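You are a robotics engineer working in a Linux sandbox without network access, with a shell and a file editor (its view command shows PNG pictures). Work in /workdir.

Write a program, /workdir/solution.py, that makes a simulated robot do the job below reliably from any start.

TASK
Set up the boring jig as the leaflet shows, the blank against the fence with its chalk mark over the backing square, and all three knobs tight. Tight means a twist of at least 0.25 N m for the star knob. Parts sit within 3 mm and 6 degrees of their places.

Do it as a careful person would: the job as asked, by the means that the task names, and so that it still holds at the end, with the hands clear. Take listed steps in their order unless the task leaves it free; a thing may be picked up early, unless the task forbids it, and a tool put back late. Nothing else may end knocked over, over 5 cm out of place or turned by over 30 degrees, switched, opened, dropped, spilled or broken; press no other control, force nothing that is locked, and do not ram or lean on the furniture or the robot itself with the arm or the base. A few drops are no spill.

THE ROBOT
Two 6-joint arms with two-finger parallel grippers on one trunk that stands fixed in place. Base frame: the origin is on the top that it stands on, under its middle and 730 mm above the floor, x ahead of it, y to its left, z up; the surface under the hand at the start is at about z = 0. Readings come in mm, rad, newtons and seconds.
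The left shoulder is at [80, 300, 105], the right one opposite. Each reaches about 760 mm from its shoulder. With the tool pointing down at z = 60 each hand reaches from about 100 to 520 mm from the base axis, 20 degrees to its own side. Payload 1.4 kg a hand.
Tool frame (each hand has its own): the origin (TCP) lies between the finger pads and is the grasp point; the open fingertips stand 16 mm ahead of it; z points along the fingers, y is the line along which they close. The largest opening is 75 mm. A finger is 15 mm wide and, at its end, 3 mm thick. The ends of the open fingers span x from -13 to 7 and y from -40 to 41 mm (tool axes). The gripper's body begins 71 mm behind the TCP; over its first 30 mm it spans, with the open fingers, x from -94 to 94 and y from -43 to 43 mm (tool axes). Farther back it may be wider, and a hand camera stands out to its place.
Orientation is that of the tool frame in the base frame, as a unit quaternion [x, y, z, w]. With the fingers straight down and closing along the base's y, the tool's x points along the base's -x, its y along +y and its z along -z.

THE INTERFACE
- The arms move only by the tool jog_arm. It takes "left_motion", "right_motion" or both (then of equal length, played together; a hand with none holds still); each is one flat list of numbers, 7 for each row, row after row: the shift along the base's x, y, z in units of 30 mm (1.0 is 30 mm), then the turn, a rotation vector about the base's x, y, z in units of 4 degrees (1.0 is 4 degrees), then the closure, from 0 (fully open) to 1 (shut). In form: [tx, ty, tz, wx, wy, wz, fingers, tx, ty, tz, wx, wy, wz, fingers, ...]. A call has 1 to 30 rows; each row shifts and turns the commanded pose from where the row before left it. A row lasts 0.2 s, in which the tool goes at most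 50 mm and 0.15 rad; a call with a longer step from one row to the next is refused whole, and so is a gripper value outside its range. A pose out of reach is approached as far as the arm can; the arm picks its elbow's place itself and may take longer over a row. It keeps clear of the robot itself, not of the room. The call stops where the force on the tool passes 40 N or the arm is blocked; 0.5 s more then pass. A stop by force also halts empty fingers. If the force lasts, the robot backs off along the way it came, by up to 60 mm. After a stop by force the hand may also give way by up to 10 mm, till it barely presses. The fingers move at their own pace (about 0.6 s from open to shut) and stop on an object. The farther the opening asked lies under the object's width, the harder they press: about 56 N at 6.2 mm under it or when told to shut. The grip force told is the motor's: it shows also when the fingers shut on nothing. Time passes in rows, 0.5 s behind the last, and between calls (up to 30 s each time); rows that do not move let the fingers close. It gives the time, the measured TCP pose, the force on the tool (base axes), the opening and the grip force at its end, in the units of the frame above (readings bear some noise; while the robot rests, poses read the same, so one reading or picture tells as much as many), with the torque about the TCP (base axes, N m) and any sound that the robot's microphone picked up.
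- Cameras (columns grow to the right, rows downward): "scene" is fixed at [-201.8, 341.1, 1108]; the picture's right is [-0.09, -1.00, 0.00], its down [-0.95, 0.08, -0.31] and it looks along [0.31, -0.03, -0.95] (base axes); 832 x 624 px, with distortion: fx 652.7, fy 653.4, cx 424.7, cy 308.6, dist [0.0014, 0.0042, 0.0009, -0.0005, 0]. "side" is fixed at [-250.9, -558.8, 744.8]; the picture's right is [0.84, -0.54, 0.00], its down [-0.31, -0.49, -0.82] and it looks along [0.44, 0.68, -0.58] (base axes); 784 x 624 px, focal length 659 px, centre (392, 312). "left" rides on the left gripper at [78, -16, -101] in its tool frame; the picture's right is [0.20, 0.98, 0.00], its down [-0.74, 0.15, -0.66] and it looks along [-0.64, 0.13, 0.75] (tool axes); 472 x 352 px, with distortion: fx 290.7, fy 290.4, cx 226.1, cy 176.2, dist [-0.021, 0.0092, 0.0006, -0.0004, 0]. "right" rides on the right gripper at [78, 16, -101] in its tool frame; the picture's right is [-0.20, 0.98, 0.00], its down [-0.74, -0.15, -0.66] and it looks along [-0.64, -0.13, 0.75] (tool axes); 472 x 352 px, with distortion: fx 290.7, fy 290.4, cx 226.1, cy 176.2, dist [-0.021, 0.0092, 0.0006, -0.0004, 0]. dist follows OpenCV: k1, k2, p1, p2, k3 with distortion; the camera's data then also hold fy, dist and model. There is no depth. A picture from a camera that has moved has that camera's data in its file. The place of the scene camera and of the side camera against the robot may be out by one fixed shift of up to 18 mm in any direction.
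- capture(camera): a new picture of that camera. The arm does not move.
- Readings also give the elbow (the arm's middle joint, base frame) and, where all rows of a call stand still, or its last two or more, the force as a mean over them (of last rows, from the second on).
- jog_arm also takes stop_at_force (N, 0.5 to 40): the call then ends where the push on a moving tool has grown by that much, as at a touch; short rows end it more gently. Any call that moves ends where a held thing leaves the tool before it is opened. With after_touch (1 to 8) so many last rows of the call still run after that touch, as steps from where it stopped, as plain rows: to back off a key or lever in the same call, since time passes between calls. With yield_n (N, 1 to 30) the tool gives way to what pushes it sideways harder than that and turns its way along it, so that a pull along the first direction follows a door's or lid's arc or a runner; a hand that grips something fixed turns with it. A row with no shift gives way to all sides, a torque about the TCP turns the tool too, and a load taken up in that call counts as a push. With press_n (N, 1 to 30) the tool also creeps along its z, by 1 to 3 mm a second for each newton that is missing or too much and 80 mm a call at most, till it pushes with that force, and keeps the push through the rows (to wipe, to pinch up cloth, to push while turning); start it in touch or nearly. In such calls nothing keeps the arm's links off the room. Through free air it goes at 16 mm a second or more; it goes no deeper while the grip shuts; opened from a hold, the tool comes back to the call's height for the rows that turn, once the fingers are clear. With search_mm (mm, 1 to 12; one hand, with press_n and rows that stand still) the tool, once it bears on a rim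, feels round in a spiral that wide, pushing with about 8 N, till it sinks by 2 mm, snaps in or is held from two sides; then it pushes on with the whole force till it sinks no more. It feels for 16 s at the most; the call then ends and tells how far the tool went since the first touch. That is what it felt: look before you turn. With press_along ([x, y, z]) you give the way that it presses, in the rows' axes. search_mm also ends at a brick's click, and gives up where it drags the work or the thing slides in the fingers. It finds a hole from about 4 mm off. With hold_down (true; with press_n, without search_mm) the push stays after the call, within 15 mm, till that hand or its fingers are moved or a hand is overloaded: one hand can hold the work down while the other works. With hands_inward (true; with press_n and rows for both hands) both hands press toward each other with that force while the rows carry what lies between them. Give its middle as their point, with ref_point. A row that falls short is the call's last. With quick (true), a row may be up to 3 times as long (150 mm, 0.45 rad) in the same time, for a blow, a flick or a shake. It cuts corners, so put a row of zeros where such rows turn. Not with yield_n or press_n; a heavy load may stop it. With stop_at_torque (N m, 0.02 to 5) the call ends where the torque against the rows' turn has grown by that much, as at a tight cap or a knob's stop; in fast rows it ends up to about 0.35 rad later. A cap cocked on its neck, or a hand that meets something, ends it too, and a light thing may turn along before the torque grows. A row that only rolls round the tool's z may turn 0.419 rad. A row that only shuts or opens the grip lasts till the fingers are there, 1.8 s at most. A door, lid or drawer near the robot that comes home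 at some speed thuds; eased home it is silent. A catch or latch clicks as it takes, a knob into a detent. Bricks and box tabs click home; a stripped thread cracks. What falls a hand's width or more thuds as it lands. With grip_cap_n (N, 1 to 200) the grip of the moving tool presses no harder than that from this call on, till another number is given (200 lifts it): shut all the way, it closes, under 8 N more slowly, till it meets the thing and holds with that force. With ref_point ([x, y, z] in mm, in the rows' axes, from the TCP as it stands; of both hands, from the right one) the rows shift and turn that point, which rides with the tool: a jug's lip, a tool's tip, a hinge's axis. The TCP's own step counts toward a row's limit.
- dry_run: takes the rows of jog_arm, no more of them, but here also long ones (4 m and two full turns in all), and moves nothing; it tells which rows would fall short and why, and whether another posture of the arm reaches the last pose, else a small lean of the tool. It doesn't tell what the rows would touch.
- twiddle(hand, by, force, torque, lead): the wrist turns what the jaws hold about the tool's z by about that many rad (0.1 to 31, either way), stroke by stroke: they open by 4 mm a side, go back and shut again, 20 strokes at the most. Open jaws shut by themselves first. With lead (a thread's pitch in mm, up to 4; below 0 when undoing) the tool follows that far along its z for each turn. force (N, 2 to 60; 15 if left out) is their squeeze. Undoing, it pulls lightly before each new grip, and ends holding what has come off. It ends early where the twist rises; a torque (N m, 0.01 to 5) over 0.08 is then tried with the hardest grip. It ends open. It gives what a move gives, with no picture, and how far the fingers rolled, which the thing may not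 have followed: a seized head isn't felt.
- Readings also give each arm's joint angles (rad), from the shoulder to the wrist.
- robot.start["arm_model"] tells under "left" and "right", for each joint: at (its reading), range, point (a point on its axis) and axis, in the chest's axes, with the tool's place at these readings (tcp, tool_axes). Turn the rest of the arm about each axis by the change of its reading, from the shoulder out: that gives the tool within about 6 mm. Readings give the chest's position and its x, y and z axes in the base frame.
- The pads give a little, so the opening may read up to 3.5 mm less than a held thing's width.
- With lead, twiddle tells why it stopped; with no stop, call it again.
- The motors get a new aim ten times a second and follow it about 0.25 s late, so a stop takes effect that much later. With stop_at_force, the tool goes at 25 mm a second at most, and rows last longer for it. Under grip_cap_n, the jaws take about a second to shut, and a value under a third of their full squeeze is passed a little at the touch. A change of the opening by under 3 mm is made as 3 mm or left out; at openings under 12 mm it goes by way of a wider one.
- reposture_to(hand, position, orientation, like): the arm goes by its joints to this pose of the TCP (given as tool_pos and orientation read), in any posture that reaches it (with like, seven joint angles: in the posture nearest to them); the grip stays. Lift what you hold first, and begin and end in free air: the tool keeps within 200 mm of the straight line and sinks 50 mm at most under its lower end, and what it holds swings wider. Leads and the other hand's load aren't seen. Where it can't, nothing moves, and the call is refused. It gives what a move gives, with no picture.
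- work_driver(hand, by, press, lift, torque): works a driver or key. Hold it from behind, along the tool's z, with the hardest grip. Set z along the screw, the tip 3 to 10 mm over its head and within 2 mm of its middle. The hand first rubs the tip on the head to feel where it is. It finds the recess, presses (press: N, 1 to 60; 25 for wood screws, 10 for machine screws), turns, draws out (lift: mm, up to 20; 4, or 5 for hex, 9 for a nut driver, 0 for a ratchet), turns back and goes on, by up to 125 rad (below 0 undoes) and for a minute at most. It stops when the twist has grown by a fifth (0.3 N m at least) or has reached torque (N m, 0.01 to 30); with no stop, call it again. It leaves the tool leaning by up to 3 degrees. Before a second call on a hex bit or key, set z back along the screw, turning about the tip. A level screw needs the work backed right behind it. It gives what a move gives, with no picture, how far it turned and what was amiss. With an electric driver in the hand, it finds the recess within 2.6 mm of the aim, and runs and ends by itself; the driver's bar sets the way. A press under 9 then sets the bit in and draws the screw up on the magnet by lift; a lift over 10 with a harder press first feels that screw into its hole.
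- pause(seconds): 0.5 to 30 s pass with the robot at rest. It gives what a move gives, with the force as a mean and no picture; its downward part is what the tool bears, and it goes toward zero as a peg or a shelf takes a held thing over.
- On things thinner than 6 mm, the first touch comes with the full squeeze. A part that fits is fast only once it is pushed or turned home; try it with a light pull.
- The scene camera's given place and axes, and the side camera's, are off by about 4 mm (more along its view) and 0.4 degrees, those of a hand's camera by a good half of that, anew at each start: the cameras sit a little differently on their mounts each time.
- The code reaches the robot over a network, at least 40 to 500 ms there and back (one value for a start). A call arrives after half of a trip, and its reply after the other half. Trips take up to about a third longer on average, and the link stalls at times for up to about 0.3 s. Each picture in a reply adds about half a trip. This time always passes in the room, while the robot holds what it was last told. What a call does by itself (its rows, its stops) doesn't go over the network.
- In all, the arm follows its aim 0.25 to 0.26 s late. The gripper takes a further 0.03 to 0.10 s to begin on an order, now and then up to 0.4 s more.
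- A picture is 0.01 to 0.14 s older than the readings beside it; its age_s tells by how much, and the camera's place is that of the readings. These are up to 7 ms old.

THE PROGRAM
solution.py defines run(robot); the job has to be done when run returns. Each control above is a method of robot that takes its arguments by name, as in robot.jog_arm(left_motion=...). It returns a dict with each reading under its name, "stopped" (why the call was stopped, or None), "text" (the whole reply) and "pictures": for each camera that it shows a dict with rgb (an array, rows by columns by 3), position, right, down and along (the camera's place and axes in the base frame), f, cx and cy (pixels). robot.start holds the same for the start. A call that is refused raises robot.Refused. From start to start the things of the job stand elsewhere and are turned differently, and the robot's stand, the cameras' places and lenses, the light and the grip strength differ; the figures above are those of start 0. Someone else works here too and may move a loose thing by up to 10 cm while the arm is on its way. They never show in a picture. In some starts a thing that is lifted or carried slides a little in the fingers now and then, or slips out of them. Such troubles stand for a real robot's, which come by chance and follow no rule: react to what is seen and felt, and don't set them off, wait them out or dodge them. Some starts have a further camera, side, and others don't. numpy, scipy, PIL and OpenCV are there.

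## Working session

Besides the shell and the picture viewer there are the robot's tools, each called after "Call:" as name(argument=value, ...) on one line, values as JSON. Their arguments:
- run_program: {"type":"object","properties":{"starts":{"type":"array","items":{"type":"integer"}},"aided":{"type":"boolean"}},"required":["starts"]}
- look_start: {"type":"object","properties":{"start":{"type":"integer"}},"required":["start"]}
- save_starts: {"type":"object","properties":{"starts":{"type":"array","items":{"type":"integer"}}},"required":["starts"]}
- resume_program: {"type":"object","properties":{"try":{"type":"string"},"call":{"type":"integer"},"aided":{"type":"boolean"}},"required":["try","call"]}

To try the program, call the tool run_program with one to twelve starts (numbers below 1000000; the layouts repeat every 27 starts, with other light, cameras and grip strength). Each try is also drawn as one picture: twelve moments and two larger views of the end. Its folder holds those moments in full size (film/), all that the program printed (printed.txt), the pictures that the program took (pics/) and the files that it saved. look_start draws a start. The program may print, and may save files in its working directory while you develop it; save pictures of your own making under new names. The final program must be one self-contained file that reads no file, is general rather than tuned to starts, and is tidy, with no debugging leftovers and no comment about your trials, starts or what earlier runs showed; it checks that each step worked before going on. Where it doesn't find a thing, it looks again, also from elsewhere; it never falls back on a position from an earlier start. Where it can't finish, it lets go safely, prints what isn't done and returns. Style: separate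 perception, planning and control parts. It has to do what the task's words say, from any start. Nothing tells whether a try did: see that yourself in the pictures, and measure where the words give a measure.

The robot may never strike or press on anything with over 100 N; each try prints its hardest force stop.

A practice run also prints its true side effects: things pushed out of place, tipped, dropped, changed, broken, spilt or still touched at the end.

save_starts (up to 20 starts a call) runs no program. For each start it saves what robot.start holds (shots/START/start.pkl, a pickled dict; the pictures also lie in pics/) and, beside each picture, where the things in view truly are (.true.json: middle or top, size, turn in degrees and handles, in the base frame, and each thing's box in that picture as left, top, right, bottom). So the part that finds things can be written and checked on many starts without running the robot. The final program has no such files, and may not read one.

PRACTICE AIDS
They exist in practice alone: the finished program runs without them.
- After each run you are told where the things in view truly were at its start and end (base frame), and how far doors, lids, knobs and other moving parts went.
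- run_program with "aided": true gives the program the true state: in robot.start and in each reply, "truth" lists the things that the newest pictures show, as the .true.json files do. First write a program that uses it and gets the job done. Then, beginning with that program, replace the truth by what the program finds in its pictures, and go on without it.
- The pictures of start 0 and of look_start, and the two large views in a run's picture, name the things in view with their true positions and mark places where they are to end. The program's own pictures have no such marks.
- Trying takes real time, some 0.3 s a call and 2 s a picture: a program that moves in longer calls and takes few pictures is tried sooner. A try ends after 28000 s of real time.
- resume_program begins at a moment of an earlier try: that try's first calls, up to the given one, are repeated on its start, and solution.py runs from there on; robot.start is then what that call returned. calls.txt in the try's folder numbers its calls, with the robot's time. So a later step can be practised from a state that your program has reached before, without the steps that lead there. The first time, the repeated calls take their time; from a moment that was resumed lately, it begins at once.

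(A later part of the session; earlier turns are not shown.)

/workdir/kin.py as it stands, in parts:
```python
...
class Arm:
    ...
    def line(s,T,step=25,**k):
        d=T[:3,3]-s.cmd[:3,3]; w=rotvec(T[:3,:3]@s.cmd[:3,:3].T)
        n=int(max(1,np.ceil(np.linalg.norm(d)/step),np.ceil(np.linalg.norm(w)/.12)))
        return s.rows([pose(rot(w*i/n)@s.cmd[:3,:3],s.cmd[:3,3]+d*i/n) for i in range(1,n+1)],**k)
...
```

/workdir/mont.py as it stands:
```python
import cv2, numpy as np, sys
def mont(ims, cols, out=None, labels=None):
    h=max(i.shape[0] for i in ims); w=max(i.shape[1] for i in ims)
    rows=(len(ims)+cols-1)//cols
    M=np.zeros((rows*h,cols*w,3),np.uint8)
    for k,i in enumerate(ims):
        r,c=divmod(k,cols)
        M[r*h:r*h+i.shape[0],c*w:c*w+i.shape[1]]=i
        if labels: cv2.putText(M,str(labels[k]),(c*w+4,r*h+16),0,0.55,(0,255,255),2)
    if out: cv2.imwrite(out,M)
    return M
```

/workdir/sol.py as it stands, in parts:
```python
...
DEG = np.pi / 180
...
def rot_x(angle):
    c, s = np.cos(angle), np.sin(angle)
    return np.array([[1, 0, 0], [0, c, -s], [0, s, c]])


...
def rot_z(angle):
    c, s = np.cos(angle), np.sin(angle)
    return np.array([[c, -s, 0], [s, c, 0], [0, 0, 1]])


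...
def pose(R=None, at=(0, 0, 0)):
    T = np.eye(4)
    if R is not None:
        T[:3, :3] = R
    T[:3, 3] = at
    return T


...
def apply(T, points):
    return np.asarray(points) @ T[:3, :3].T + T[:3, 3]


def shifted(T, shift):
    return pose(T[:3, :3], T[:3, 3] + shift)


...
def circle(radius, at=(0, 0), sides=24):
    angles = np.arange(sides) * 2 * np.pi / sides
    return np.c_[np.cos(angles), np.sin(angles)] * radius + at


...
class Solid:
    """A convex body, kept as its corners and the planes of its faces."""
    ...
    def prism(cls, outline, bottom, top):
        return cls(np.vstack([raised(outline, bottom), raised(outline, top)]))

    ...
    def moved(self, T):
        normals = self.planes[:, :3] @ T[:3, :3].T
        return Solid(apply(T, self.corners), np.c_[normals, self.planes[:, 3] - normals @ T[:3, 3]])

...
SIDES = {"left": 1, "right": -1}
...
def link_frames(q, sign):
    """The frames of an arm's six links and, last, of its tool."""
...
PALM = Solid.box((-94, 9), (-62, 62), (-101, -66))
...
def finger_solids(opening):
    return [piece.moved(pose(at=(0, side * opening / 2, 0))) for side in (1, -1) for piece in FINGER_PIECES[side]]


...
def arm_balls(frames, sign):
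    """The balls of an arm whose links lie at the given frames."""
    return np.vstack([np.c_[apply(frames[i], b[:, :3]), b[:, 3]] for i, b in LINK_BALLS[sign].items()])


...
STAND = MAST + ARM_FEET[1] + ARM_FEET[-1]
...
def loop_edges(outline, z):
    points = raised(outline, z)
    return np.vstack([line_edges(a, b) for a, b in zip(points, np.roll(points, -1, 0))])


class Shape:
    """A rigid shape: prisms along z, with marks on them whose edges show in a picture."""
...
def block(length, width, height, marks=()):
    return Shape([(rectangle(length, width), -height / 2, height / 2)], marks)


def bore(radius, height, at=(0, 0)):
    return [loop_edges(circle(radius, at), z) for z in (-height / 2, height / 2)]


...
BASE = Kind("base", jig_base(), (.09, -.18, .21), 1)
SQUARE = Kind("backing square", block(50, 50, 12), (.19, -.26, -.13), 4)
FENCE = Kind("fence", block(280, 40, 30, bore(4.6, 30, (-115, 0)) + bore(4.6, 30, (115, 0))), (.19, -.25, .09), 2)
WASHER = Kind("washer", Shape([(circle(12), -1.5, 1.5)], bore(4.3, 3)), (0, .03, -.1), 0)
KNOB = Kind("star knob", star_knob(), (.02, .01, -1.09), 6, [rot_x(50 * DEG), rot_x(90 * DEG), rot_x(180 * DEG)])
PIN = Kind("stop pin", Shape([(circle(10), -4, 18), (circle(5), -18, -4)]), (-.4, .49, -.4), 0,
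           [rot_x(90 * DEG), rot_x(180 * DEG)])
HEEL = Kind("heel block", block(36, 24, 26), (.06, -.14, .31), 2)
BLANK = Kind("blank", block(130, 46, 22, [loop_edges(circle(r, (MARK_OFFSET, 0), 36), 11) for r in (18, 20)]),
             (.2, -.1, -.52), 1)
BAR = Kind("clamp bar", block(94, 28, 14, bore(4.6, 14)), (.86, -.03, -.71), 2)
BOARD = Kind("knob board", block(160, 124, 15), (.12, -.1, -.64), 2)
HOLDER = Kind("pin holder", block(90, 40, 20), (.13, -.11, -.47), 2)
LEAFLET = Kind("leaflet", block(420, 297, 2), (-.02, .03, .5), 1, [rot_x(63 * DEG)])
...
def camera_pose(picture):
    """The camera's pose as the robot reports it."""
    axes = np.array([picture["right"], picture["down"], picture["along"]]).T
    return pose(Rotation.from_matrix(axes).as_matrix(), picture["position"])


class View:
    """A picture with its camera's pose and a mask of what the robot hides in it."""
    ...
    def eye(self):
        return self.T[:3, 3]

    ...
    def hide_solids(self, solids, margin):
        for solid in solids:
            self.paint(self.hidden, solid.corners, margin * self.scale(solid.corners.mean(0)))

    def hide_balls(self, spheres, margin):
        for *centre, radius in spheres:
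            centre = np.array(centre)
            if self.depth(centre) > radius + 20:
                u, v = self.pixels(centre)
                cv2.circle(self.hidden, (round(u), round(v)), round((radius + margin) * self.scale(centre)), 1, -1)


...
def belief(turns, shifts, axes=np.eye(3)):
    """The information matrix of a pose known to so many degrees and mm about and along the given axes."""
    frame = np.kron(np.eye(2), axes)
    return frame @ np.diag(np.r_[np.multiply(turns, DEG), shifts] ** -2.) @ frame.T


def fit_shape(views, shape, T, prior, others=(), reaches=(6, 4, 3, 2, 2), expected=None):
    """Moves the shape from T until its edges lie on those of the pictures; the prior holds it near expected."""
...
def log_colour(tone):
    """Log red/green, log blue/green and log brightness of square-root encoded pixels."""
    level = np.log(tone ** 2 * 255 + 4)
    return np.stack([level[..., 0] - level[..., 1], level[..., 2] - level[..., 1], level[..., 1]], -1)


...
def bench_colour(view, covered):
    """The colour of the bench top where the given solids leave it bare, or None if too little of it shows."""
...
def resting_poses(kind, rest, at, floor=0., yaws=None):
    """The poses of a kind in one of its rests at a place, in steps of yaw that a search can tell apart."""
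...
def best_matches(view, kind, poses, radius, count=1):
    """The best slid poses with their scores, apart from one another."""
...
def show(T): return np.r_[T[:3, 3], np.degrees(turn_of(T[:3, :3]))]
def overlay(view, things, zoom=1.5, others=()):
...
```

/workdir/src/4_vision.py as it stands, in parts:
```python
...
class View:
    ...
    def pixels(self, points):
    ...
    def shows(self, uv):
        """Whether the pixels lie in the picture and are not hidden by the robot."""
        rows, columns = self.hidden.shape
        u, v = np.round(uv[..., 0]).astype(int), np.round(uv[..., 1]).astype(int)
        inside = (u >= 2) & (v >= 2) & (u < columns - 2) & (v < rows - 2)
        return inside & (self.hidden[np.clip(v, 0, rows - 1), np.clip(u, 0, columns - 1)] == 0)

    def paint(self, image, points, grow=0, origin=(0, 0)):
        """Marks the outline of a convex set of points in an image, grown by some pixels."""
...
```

View /workdir/v/a.png

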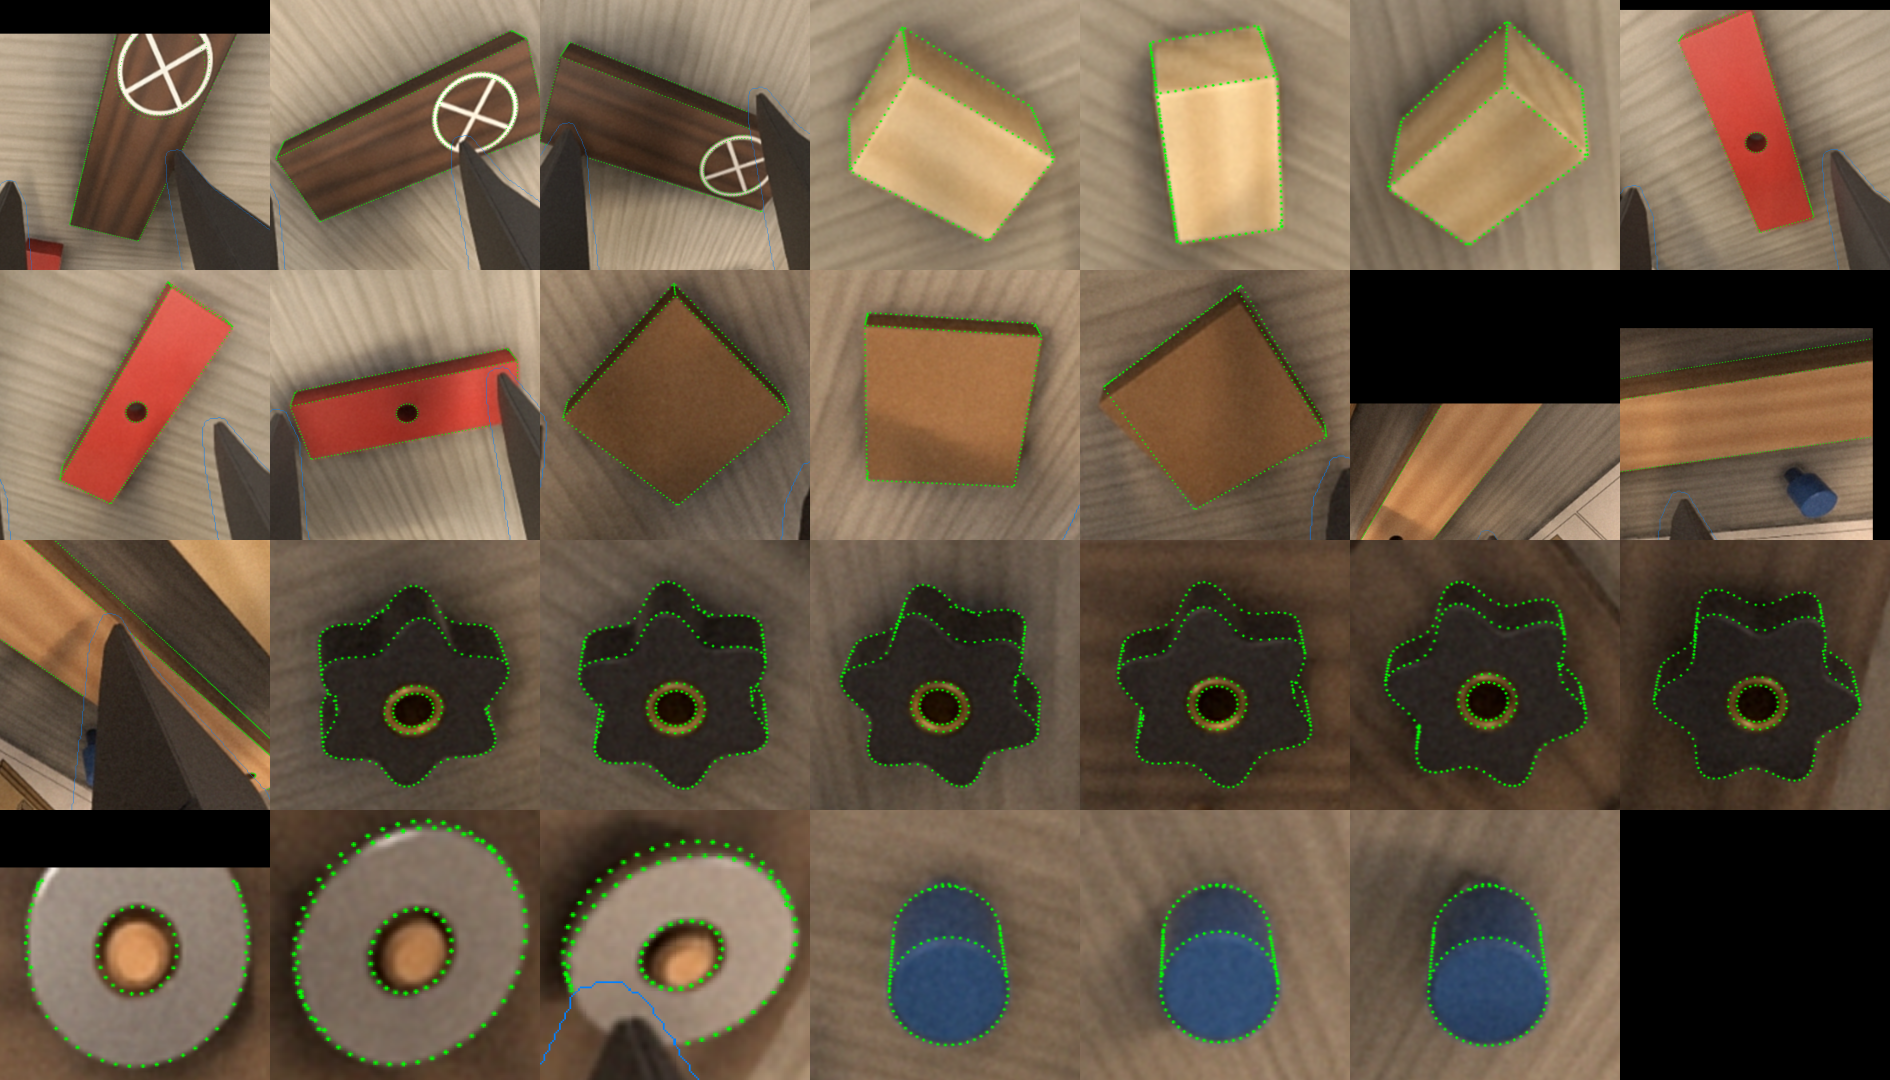

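```bash
cd /workdir && cat > t_dim2.py <<'E'
from sol import *
import pickle
from scipy.optimize import minimize
D=pickle.load(open('dim.pkl','rb'))
def knob(p):
    angles = np.arange(60) * 6 * DEG
    lobes = np.abs(np.cos(3 * angles)) ** p[1]
    outline = np.c_[np.cos(angles), np.sin(angles)] * (p[0] + (21-p[0]) * lobes)[:, None]
    arms = [outline[(np.r_[-3:4, 27:34] + 10 * k) % 60] for k in range(3)]
    hub = (circle(10), -12, p[2])
    solids = [Solid.prism(part, p[2], 12) for part in arms + [circle(p[0])]] + [Solid.prism(*hub)]
    return Shape([(outline, p[2], 12), hub], bore(p[3], 24) + bore(p[4], 24), solids)
M={('knob','pegknob'):(knob,[15.6,2.6,0,4.2,6]),('bar',):(lambda p:block(94,28,14,bore(p[0],14)),[4.6]),
('fence',):(lambda p:block(280,40,30,bore(p[0],30,(-p[1],0))+bore(p[0],30,(p[1],0))),[4.6,115]),
('blank',):(lambda p:block(130,46,22,[loop_edges(circle(r,(p[0],p[3]),36),11) for r in p[1:3]]),[-35,18,20,0]),
('washer',):(lambda p:Shape([(circle(12), -p[1], 1.5)], bore(p[0], 3)),[4.3,1.5]),
('pin',):(lambda p:Shape([(circle(10), p[0], 18), (circle(p[1]), -18, p[0])]),[-4,5])}
for tags,(mk,p0) in M.items():
    L=[(v,T) for t,v,T in D if t in tags]
    def cost(p):
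        sh=mk(p); return -np.mean([fit_shape([v],sh,T,belief((2,2,30),(30,30,15)),reaches=(2.5,2)).support for v,T in L])
    r=minimize(cost,p0,method='Nelder-Mead',options=dict(maxfev=120,initial_simplex=np.vstack([p0,p0+np.eye(len(p0))*.4]))); print(tags,r.x,round(cost(p0),3),round(r.fun,3))
E
python3 t_dim2.py
cat > t_scene.py <<'E'
from sol import *
import pickle,json,sys,time
from mont import mont
N={'backing square':SQUARE,'beech fence':FENCE,'washer':WASHER,'stop pin':PIN,'opener blank':BLANK,'heel block':HEEL,'clamp bar':BAR,'star knob':KNOB,'stop holder':HOLDER}
def load(s,cam):
    d=pickle.load(open('shots/%d/start.pkl'%s,'rb'))
    if cam not in d['pictures']: return None,None
    p=d['pictures'][cam]; v=View(p,camera_pose(p))
    for side,sg in SIDES.items():
        F=link_frames(np.delete(d[side+'_joint angles'],2),sg)
        v.hide_balls(arm_balls(F,sg),8); v.hide_solids([x.moved(F[6]) for x in finger_solids(75)+[PALM]],15)
    v.hide_solids(STAND,8); v.bench_colour=bench_colour(v,[])
    return v,json.load(open('shots/%d/pics/000_%s.true.json'%(s,cam)))['things']
if __name__=='__main__':
  ims=[]
  for s in range(0,40):
    v,tr=load(s,'scene'); t=time.time()
    out=[]
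    for k in (BASE,BOARD,FENCE):
        c=best_matches(v,k,resting_poses(k,k.rests[0],(300,150),yaws=(-1.9,-1.25) if k is not BOARD else None),(200,600),2)
        sc,T=best_matches(v,k,resting_poses(k,k.rests[0],c[0][1][:3,3],yaws=(-1.9,-1.25) if k is not BOARD else None),20)[0]
        f=fit_shape([v],k.shape,T,belief((.5,.5,30),(30,30,5)),reaches=(4,3,2,2)); out.append((k.shape,f.T))
        print(s if k is BASE else '',k.name,'%.2f %.2f %.2f %.2f'%(c[0][0],c[1][0],sc,f.support),show(f.T)[[0,1,5]].round(),end=' ')
    B=out[0][1]; k=LEAFLET; T=shifted(B,(290,0,0))
    for r in (160,30): sc,T=best_matches(v,k,resting_poses(k,k.rests[1],T[:3,3],yaws=(-1.75,-1.4)),r)[0]
    f=fit_shape([v],k.shape,T,belief((2,2,30),(30,30,5)),reaches=(6,4,3,2,2)); out.append((k.shape,f.T))
    print('leaf %.2f %.2f'%(sc,f.support),(f.T[:3,3]-B[:3,3]).round(),np.degrees(np.arctan2(f.T[1,0],f.T[0,0])).round(),np.degrees(np.arccos(f.T[2,2])).round(),round(time.time()-t,1))
    ims.append(cv2.resize(overlay(v,out,1),(480,360),interpolation=cv2.INTER_AREA))
  mont(ims[:16],4,'v/a.png')
E
python3 t_scene.py
```

```text
('knob', 'pegknob') [15.    2.14 -0.19  4.23  6.1 ] -0.628 -0.668
('bar',) [4.47] -0.734 -0.742
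('fence',) [  4.47 114.87] -0.723 -0.732
('blank',) [-35.91  17.9   20.13   0.42] -0.642 -0.756
('washer',) [4.49 1.32] -0.658 -0.693
('pin',) [-3.31  5.13] -0.66 -0.676
0 base 0.54 0.39 0.52 0.73 [229. 309. -90.]  knob board 1.00 0.65 0.99 0.56 [280. 586.   3.]  fence 0.56 0.49 0.52 0.27 [378. 502. -88.] leaf 0.41 0.73 [287. -50.  90.] -93.0 60.0 0.5
1 base 0.96 0.39 0.95 0.78 [280. -53. -89.]  knob board 0.99 0.74 0.99 0.67 [346. 203. 171.]  fence 1.24 0.80 1.25 0.76 [434. -72. -94.] leaf 0.44 0.20 [219. 100.  90.] -91.0 63.0 0.5
2 base 0.61 0.34 0.65 0.65 [286. 346. -90.]  knob board 0.71 0.51 0.68 0.11 [198. -56.  54.]  fence 1.17 0.62 1.19 0.70 [451. 336. -90.] leaf 0.56 0.84 [299. -85. 104.] -97.0 59.0 0.5
3 base 0.51 0.43 0.47 0.72 [281. 461. -90.]  knob board 0.84 0.70 0.87 0.55 [343. 710.  -1.]  fence 0.64 0.56 0.68 0.36 [212. 589. -89.] leaf 0.53 0.53 [328.  19.  89.] -86.0 60.0 0.5
4 base 0.52 0.41 0.49 0.71 [272. 146. -90.]  knob board 0.74 0.64 0.65 0.23 [334. 411.   7.]  fence 0.76 0.67 0.73 0.27 [404.  57. -89.] leaf 0.63 0.55 [330.  -8.  98.] -92.0 61.0 0.5
5 base 0.85 0.36 0.83 0.75 [236.   3. -90.]  knob board 0.81 0.64 0.82 0.52 [284. 267.  -1.]  fence 1.05 0.62 1.00 0.78 [377. -18. -87.] leaf 0.41 0.91 [310.  25.  98.] -89.0 60.0 0.5
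6 base 0.52 0.32 0.52 0.74 [276. 149. -91.]  knob board 0.71 0.66 0.73 0.28 [314. 379.  87.]  fence 0.97 0.69 0.95 0.75 [436.  53. -83.] leaf 0.62 0.62 [311. -33.  95.] -90.0 61.0 0.5
7 base 0.47 0.40 0.45 0.71 [279. 448. -90.]  knob board 0.86 0.67 0.89 0.34 [344. 689.   0.]  fence 0.64 0.52 0.67 0.36 [210. 576. -89.] leaf 0.66 0.64 [331. -13.  98.] -90.0 63.0 0.5
8 base 0.78 0.31 0.74 0.75 [281. -47. -90.]  knob board 0.81 0.77 0.79 0.24 [250. 189.  94.]  fence 1.09 0.73 1.19 0.71 [ 462. -106.  -92.] leaf 0.44 0.60 [290. -98.  88.] -94.0 63.0 0.5
9 base 0.90 0.29 0.90 0.70 [272. -49. -90.]  knob board 0.84 0.67 0.84 0.65 [351. 205. 176.]  fence 1.09 0.75 1.08 0.75 [426. -70. -98.] leaf 0.45 0.35 [201. -41.  88.] -99.0 63.0 0.4
10 base 0.98 0.36 0.99 0.75 [276. -57. -90.]  knob board 0.80 0.60 0.80 0.29 [313. 176.  90.]  fence 1.01 0.80 1.01 0.64 [ 409. -105.  -89.] leaf 0.57 0.45 [298.  54. 101.] -84.0 62.0 0.5
11 base 0.53 0.36 0.55 0.70 [239. 310. -90.]  knob board 0.97 0.79 0.99 0.63 [289. 585.   1.]  fence 0.63 0.59 0.63 0.76 [389. 227. -95.] leaf 0.41 0.51 [304.  -7.  86.] -96.0 61.0 0.5
12 base 0.98 0.36 1.01 0.77 [273. 245. -90.]  knob board 0.74 0.65 0.70 0.64 [339. 490.  -0.]  fence 1.20 0.80 1.21 0.83 [419. 244. -90.] leaf 0.41 0.56 [310.   1.  90.] -91.0 65.0 0.5
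13 base 0.86 0.33 0.86 0.70 [279. -44. -90.]  knob board 0.73 0.73 0.73 0.75 [335. 209. 175.]  fence 1.06 0.75 1.02 0.66 [443. -56. -77.] leaf 0.44 0.87 [328.  -9.  96.] -90.0 60.0 0.5
14 base 0.88 0.43 0.88 0.63 [227.  -5. -90.]  knob board 0.71 0.70 0.70 0.42 [216. 216.   0.]  fence 1.11 0.73 1.05 0.71 [361.  -3. -91.] leaf 0.73 0.65 [322.   3. 103.] -91.0 62.0 0.5
15 base 0.90 0.34 0.90 0.74 [274. 195. -90.]  knob board 0.67 0.54 0.74 0.44 [359. 451.   6.]  fence 1.15 0.80 1.14 0.68 [451. 215. -84.] leaf 0.44 0.73 [322.  21.  81.] -91.0 69.0 0.5
16 base 0.94 0.38 0.95 0.75 [276.  51. -90.]  knob board 0.85 0.63 0.85 0.23 [262. 279.   6.]  fence 1.15 0.78 1.15 0.71 [426.  23. -86.] leaf 0.66 0.82 [ 315. -127.   99.] -87.0 59.0 0.4
17 base 0.90 0.37 0.89 0.68 [285.  57. -90.]  knob board 0.74 0.72 0.78 0.36 [347. 299.  -0.]  fence 1.08 0.76 1.03 0.76 [432.  14. -96.] leaf 0.66 0.65 [285.  -9. 100.] -92.0 59.0 0.4
18 base 0.98 0.39 0.98 0.75 [280. 145. -90.]  knob board 0.77 0.65 0.77 0.77 [333. 393.   1.]  fence 1.23 0.81 1.21 0.84 [423. 147. -93.] leaf 0.45 0.29 [235. -13.  90.] -89.0 64.0 0.5
19 base 0.95 0.34 0.95 0.72 [278. 200. -90.]  knob board 0.88 0.68 0.90 0.69 [337. 462. 176.]  fence 1.23 0.82 1.24 0.73 [468. 162. -78.] leaf 0.40 0.58 [311.  -2.  69.] -83.0 60.0 0.5
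20 base 0.48 0.26 0.48 0.28 [235. 150. -90.]  knob board 0.92 0.66 0.93 0.52 [300. 313.   1.]  fence 0.79 0.65 0.81 0.36 [166.  88. -90.] leaf 0.57 0.57 [331.  38.  88.] -93.0 60.0 0.5
21 base 1.01 0.37 1.01 0.70 [276. 157. -90.]  knob board 0.74 0.66 0.76 0.20 [346. 393.   4.]  fence 0.98 0.82 0.93 0.59 [409. 162. -92.] leaf 0.53 0.62 [253. -34.  73.] -94.0 59.0 0.5
22 base 0.57 0.37 0.57 0.61 [283. 147. -90.]  knob board 0.81 0.72 0.71 0.29 [338. 429.   6.]  fence 0.88 0.72 0.85 0.80 [430. 145. -90.] leaf 0.46 0.24 [279.  62.  88.] -88.0 63.0 0.5
23 base 0.95 0.36 0.94 0.67 [278. 252. -90.]  knob board 0.81 0.60 0.80 0.34 [373. 528.  34.]  fence 1.16 0.80 1.18 0.72 [451. 223. -89.] leaf 0.71 0.72 [319. -58. 104.] -88.0 61.0 0.5
24 base 0.46 0.26 0.48 0.56 [276. 353. -90.]  knob board 0.75 0.67 0.76 0.30 [367. 638. 163.]  fence 0.54 0.41 0.52 0.33 [202. 493. -92.] leaf 0.63 0.72 [329. -22.  85.] -88.0 61.0 0.5
25 base 0.94 0.36 0.96 0.62 [272. 204. -90.]  knob board 0.73 0.62 0.74 0.49 [352. 461.   3.]  fence 1.19 0.81 1.21 0.72 [442. 204. -82.] leaf 0.43 0.91 [317. -44.  97.] -94.0 60.0 0.5
26 base 0.56 0.39 0.61 0.49 [226. 308. -90.]  knob board 0.62 0.56 0.62 0.11 [308. -17. 119.]  fence 1.18 0.65 1.18 0.86 [371. 234. -97.] leaf 0.69 0.58 [316. -74. 109.] -88.0 64.0 0.5
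27 base 0.57 0.35 0.58 0.84 [223. 309. -89.]  knob board 0.92 0.64 0.90 0.75 [270. 585.   4.]  fence 0.71 0.62 0.70 0.84 [366. 354. -85.] leaf 0.63 0.80 [289. -49. 101.] -87.0 60.0 0.5
28 base 0.97 0.37 0.97 0.75 [280. -51. -90.]  knob board 0.99 0.70 0.99 0.58 [345. 207. 171.]  fence 1.24 0.81 1.25 0.75 [435. -70. -94.] leaf 0.45 0.21 [219.  96.  89.] -93.0 64.0 0.5
29 base 0.83 0.39 0.85 0.67 [286. 352. -90.]  knob board 0.66 0.64 0.66 0.46 [393. 595.  12.]  fence 1.18 0.66 1.19 0.78 [449. 342. -90.] leaf 0.69 0.75 [304. -89.  99.] -97.0 61.0 0.5
30 base 0.66 0.43 0.65 0.65 [281. 447. -90.]  knob board 0.79 0.67 0.80 0.30 [344. 695. 176.]  fence 0.70 0.64 0.68 0.39 [212. 461. -90.] leaf 0.49 0.48 [326.  17.  88.] -85.0 61.0 0.5
31 base 0.52 0.36 0.52 0.69 [281. 156. -90.]  knob board 0.69 0.64 0.62 0.32 [328. 413.  91.]  fence 0.75 0.72 0.77 0.28 [414.  63. -89.] leaf 0.72 0.59 [331.  -9. 102.] -92.0 61.0 0.5
32 base 0.95 0.42 0.93 0.75 [245.  -2. -90.]  knob board 0.84 0.71 0.85 0.35 [302. 260.  -1.]  fence 1.15 0.81 1.10 0.69 [392. -22. -87.] leaf 0.42 0.19 [209.  15.  77.] -94.0 64.0 0.5
33 base 0.55 0.35 0.54 0.61 [283. 160. -90.]  knob board 0.65 0.64 0.55 0.24 [338. 414.  10.]  fence 1.14 0.63 1.13 0.79 [445.  70. -82.] leaf 0.60 0.62 [309. -25. 105.] -89.0 61.0 0.5
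34 base 0.54 0.37 0.49 0.71 [274. 455. -90.]  knob board 0.71 0.65 0.70 0.34 [338. 698.   0.]  fence 0.77 0.64 0.77 0.46 [428. 481. -76.] leaf 0.78 0.43 [327. -15.  93.] -90.0 62.0 0.5
35 base 0.84 0.32 0.86 0.73 [278. -51. -90.]  knob board 0.78 0.74 0.76 0.38 [243. 178.  90.]  fence 1.19 0.77 1.19 0.72 [ 458. -111.  -92.] leaf 0.56 0.73 [ 303. -100.   94.] -91.0 61.0 0.5
36 base 0.49 0.30 0.49 0.57 [283. -46. -90.]  knob board 0.82 0.68 0.83 0.50 [362. 210. 175.]  fence 0.68 0.55 0.68 0.24 [213.  87. -88.] leaf 0.28 0.78 [338. -33.  93.] -95.0 60.0 0.6
37 base 0.95 0.39 0.94 0.74 [283. -59. -90.]  knob board 0.72 0.65 0.72 0.34 [321. 176.  90.]  fence 1.06 0.78 0.98 0.66 [ 418. -107.  -89.] leaf 0.72 0.80 [300.  57. 100.] -89.0 59.0 0.5
38 base 0.52 0.39 0.50 0.79 [227. 298. -90.]  knob board 0.91 0.80 0.92 0.65 [274. 570.   1.]  fence 0.53 0.48 0.56 0.32 [156. 484. -88.] leaf 0.56 0.85 [322.  -7. 100.] -94.0 59.0 0.5
39 base 0.97 0.33 1.00 0.76 [282. 262. -90.]  knob board 0.69 0.62 0.63 0.20 [350. 513. 175.]  fence 1.19 0.78 1.18 0.77 [428. 262. -90.] leaf 0.46 0.74 [314.   4.  92.] -92.0 65.0 0.5
```

View /workdir/v/a.png

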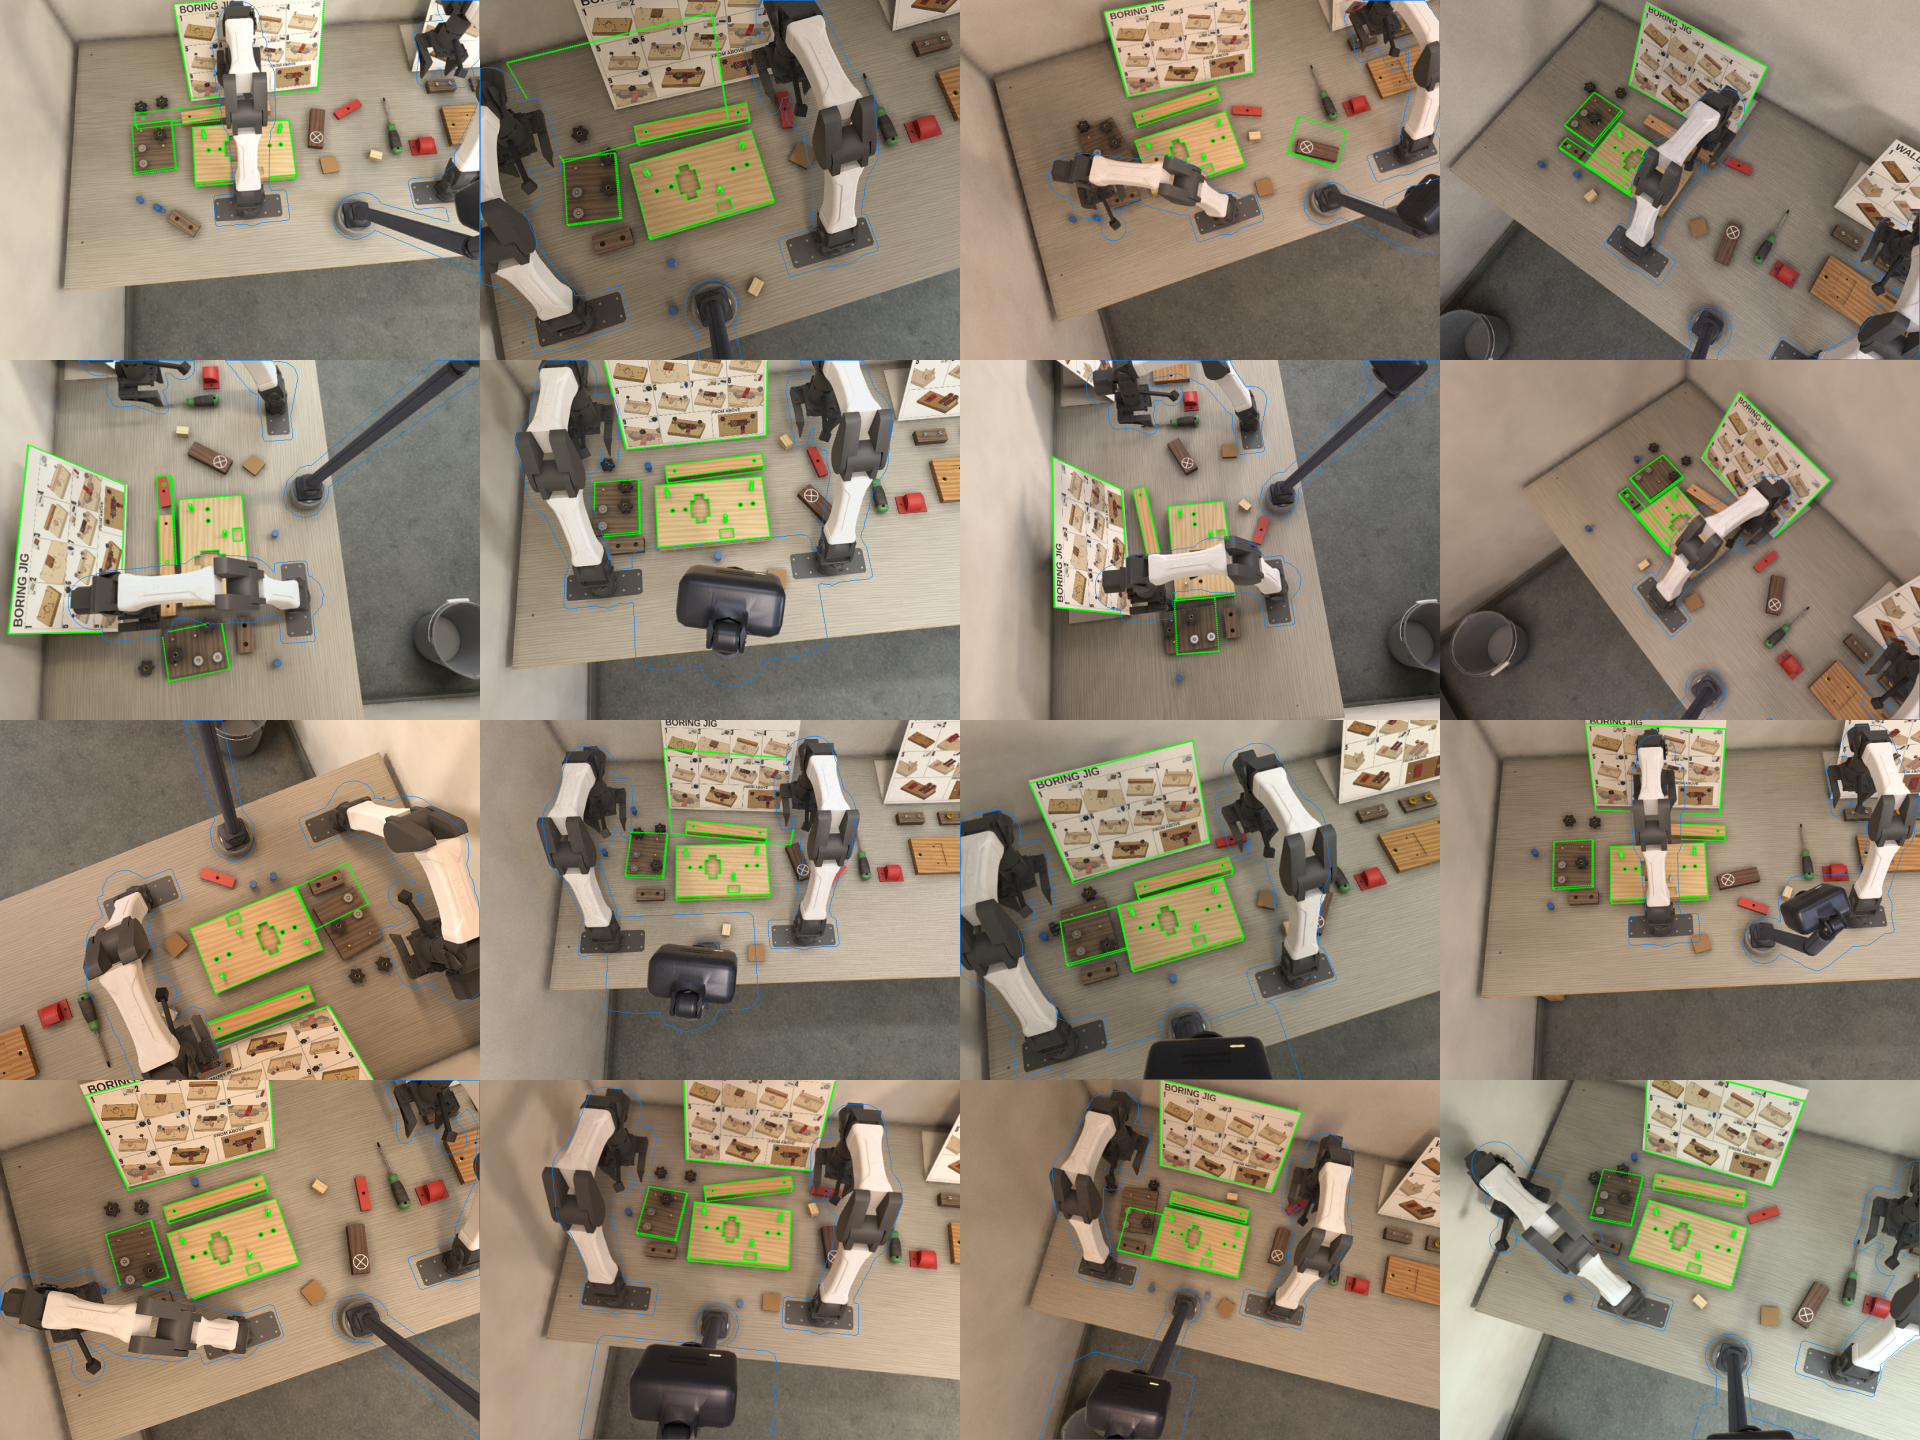

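```bash
cd /workdir && python3 - <<'E'
import json,glob,numpy as np
seen=set()
for s in range(27):
    tr={}
    for f in glob.glob('shots/%d/pics/*.true.json'%s):
        for t in json.load(open(f))['things']:
            tr[t['name']]=t
            if t['name'] not in seen: seen.add(t['name']); print('   ',t['name'],t['size'],t['foot_top_z'])
    b=[t for n,t in tr.items() if 'base' in n]; l=tr.get('jig leaflet'); kb=[t for n,t in tr.items() if 'board' in n and 'knob' in n]
    if b and l: print(s,np.array(l['centre'][:2])-b[0]['centre'][:2],l['yaw'],l['size'],end=' | ')
E
```

```text
    backing square [50.0, 50.0, 12.0] [0.0, 12.0]
    beech fence [280.0, 40.0, 30.0] [0.0, 30.0]
    washer [24.0, 23.0, 3.0] [23.0, 26.0]
    stop pin [20.0, 20.0, 36.0] [0.0, 36.0]
    opener blank [130.0, 46.0, 22.0] [0.0, 22.0]
    heel block [36.0, 24.0, 26.0] [0.0, 26.0]
    clamp bar [28.0, 94.0, 14.0] [0.0, 14.0]
    star knob [42.0, 38.0, 24.0] [0.0, 24.0]
    cross screw [11.0, 11.0, 15.0] [16.0, 31.0]
    screw block [90.0, 40.0, 22.0] [0.0, 22.0]
    jig leaflet [420.0, 193.0, 265.0] [0.0, 265.0]
    knob board [124.0, 160.0, 28.0] [0.0, 28.0]
    stop holder [90.0, 40.0, 20.0] [0.0, 20.0]
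    cross screwdriver [204.0, 34.0, 31.0] [0.0, 31.0]
    thumb nut [25.0, 25.0, 15.0] [15.0, 30.0]
    oak backboard [300.0, 130.0, 82.0] [0.0, 82.0]
    jig base [300.0, 180.0, 81.0] [0.0, 81.0]
    cast opener [52.0, 80.0, 33.0] [0.0, 33.0]
```

```bash
cd /workdir && cat > t_col.py <<'E'
from t_scene import *
N['knob board']=BOARD; N['jig base']=BASE; N['jig leaflet']=LEAFLET
def true_pose(t):
    k=N[t['name']]; c=np.array(t['centre']); yaw=t['yaw']*DEG
    if k in (BAR,BOARD): yaw+=np.pi/2
    if k is BASE: c[2]=36
    if k is BOARD: c[2]=7.5
    T=pose(rot_z(yaw),c)
    if k is LEAFLET: T=T@pose(rot_x(60*DEG),(0,-20,0))
    return k,T
def aligned(s,cam):
    v,tr=load(s,cam)
    if v is None: return None,None
    th=[true_pose(t)+(t['tilt'],) for t in tr if t['name'] in N]
    ref=[(k,T) for k,T,tl in th if k in (SQUARE,FENCE,BLANK,HEEL,BAR,BASE)]
    d=[]
    for k,T in ref:
        sc,F=best_matches(v,k,[T],25)[0]
        if sc>.7: d.append(F[:3,3]-T[:3,3])
    if d: v.T=shifted(v.T,-np.median(d,0))
    return v,th
if __name__=='__main__':
  S={k.name:[] for k in N.values()}; S['bench']=[]; ims=[]
  for s in range(40):
    v,th=aligned(s,'scene'); lc=log_colour(v.tone)-v.bench_colour; allm=np.zeros_like(v.hidden); out=[]
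    for k,T,tl in th:
        m=np.zeros_like(v.hidden)
        f=fit_shape([v],k.shape,T,belief((.5,.5,2),(4,4,2)),reaches=(3,2,2)); out.append((k.shape,f.T))
        for so in k.shape.solids: v.paint(m,apply(f.T,so.corners)); v.paint(allm,apply(f.T,so.corners),5)
        m=cv2.erode(m,np.ones((3,3),np.uint8))*(v.hidden==0); x=lc[m>0]
        if len(x)>10 and tl==0: S[k.name].append(x[np.random.randint(len(x),size=200)])
    g=np.random.rand(2000,3)*[430,800,0]+[30,0,0]; g[:,1]+=np.mean([T[1,3] for k,T,_ in th if k is not LEAFLET])-450; uv=v.pixels(g); uv=uv[v.shows(uv)].round().astype(int); uv=uv[allm[uv[:,1],uv[:,0]]==0]; S['bench'].append(lc[uv[:,1],uv[:,0]])
  for n,L in S.items():
    x=np.vstack(L); med=np.median(x,0); print(n,len(L),'med',med,'sd',(np.percentile(x,84,0)-np.percentile(x,16,0))/2,'between',np.std([np.median(l,0) for l in L],0))
    im=np.full((520,300,3),255,np.uint8)
    for xx,col in ((np.vstack(S['bench']),(200,200,200)),(x,(200,0,0))):
        for p in xx[np.random.randint(len(xx),size=2500)]:
            cv2.circle(im,(int(120+p[0]*400),int(130-p[1]*300)),0,col); cv2.circle(im,(int(120+(p[0]-p[1])*250),int(360-p[2]*90)),0,col)
    cv2.putText(im,n,(3,14),0,.5,(0,0,0)); cv2.line(im,(120,0),(120,520),(0,200,0)); cv2.line(im,(0,130),(300,130),(0,200,0)); cv2.line(im,(0,360),(300,360),(0,200,0)); ims.append(im)
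  mont(ims[:12],6,'v/a.png')
E
python3 t_col.py
```

```text
backing square 38 med [ 0.2  -0.26 -0.2 ] sd [0.02 0.03 0.07] between [0.01 0.02 0.06]
fence 40 med [ 0.2  -0.25 -0.01] sd [0.03 0.04 0.24] between [0.02 0.02 0.08]
washer 76 med [ 0.02  0.01 -0.28] sd [0.07 0.08 0.2 ] between [0.03 0.04 0.15]
stop pin 62 med [-0.31  0.43 -0.43] sd [0.12 0.1  0.23] between [0.08 0.08 0.2 ]
blank 37 med [ 0.18 -0.07 -0.55] sd [0.06 0.05 0.23] between [0.04 0.04 0.18]
heel block 36 med [ 0.07 -0.14  0.23] sd [0.03 0.04 0.28] between [0.04 0.02 0.13]
clamp bar 40 med [ 0.79 -0.01 -0.68] sd [0.13 0.04 0.22] between [0.09 0.03 0.17]
star knob 102 med [ 0.02  0.02 -1.12] sd [0.05 0.11 0.17] between [0.02 0.03 0.13]
pin holder 20 med [ 0.13 -0.11 -0.57] sd [0.02 0.03 0.21] between [0.01 0.02 0.12]
knob board 22 med [ 0.12 -0.11 -0.7 ] sd [0.03 0.04 0.22] between [0.01 0.02 0.1 ]
base 11 med [ 0.1  -0.19  0.12] sd [0.02 0.04 0.09] between [0.02 0.02 0.04]
leaflet 12 med [0.01 0.   0.19] sd [0.06 0.09 0.27] between [0.01 0.02 0.08]
bench 40 med [ 0.02 -0.02 -0.02] sd [0.05 0.09 0.18] between [0.01 0.01 0.06]
```

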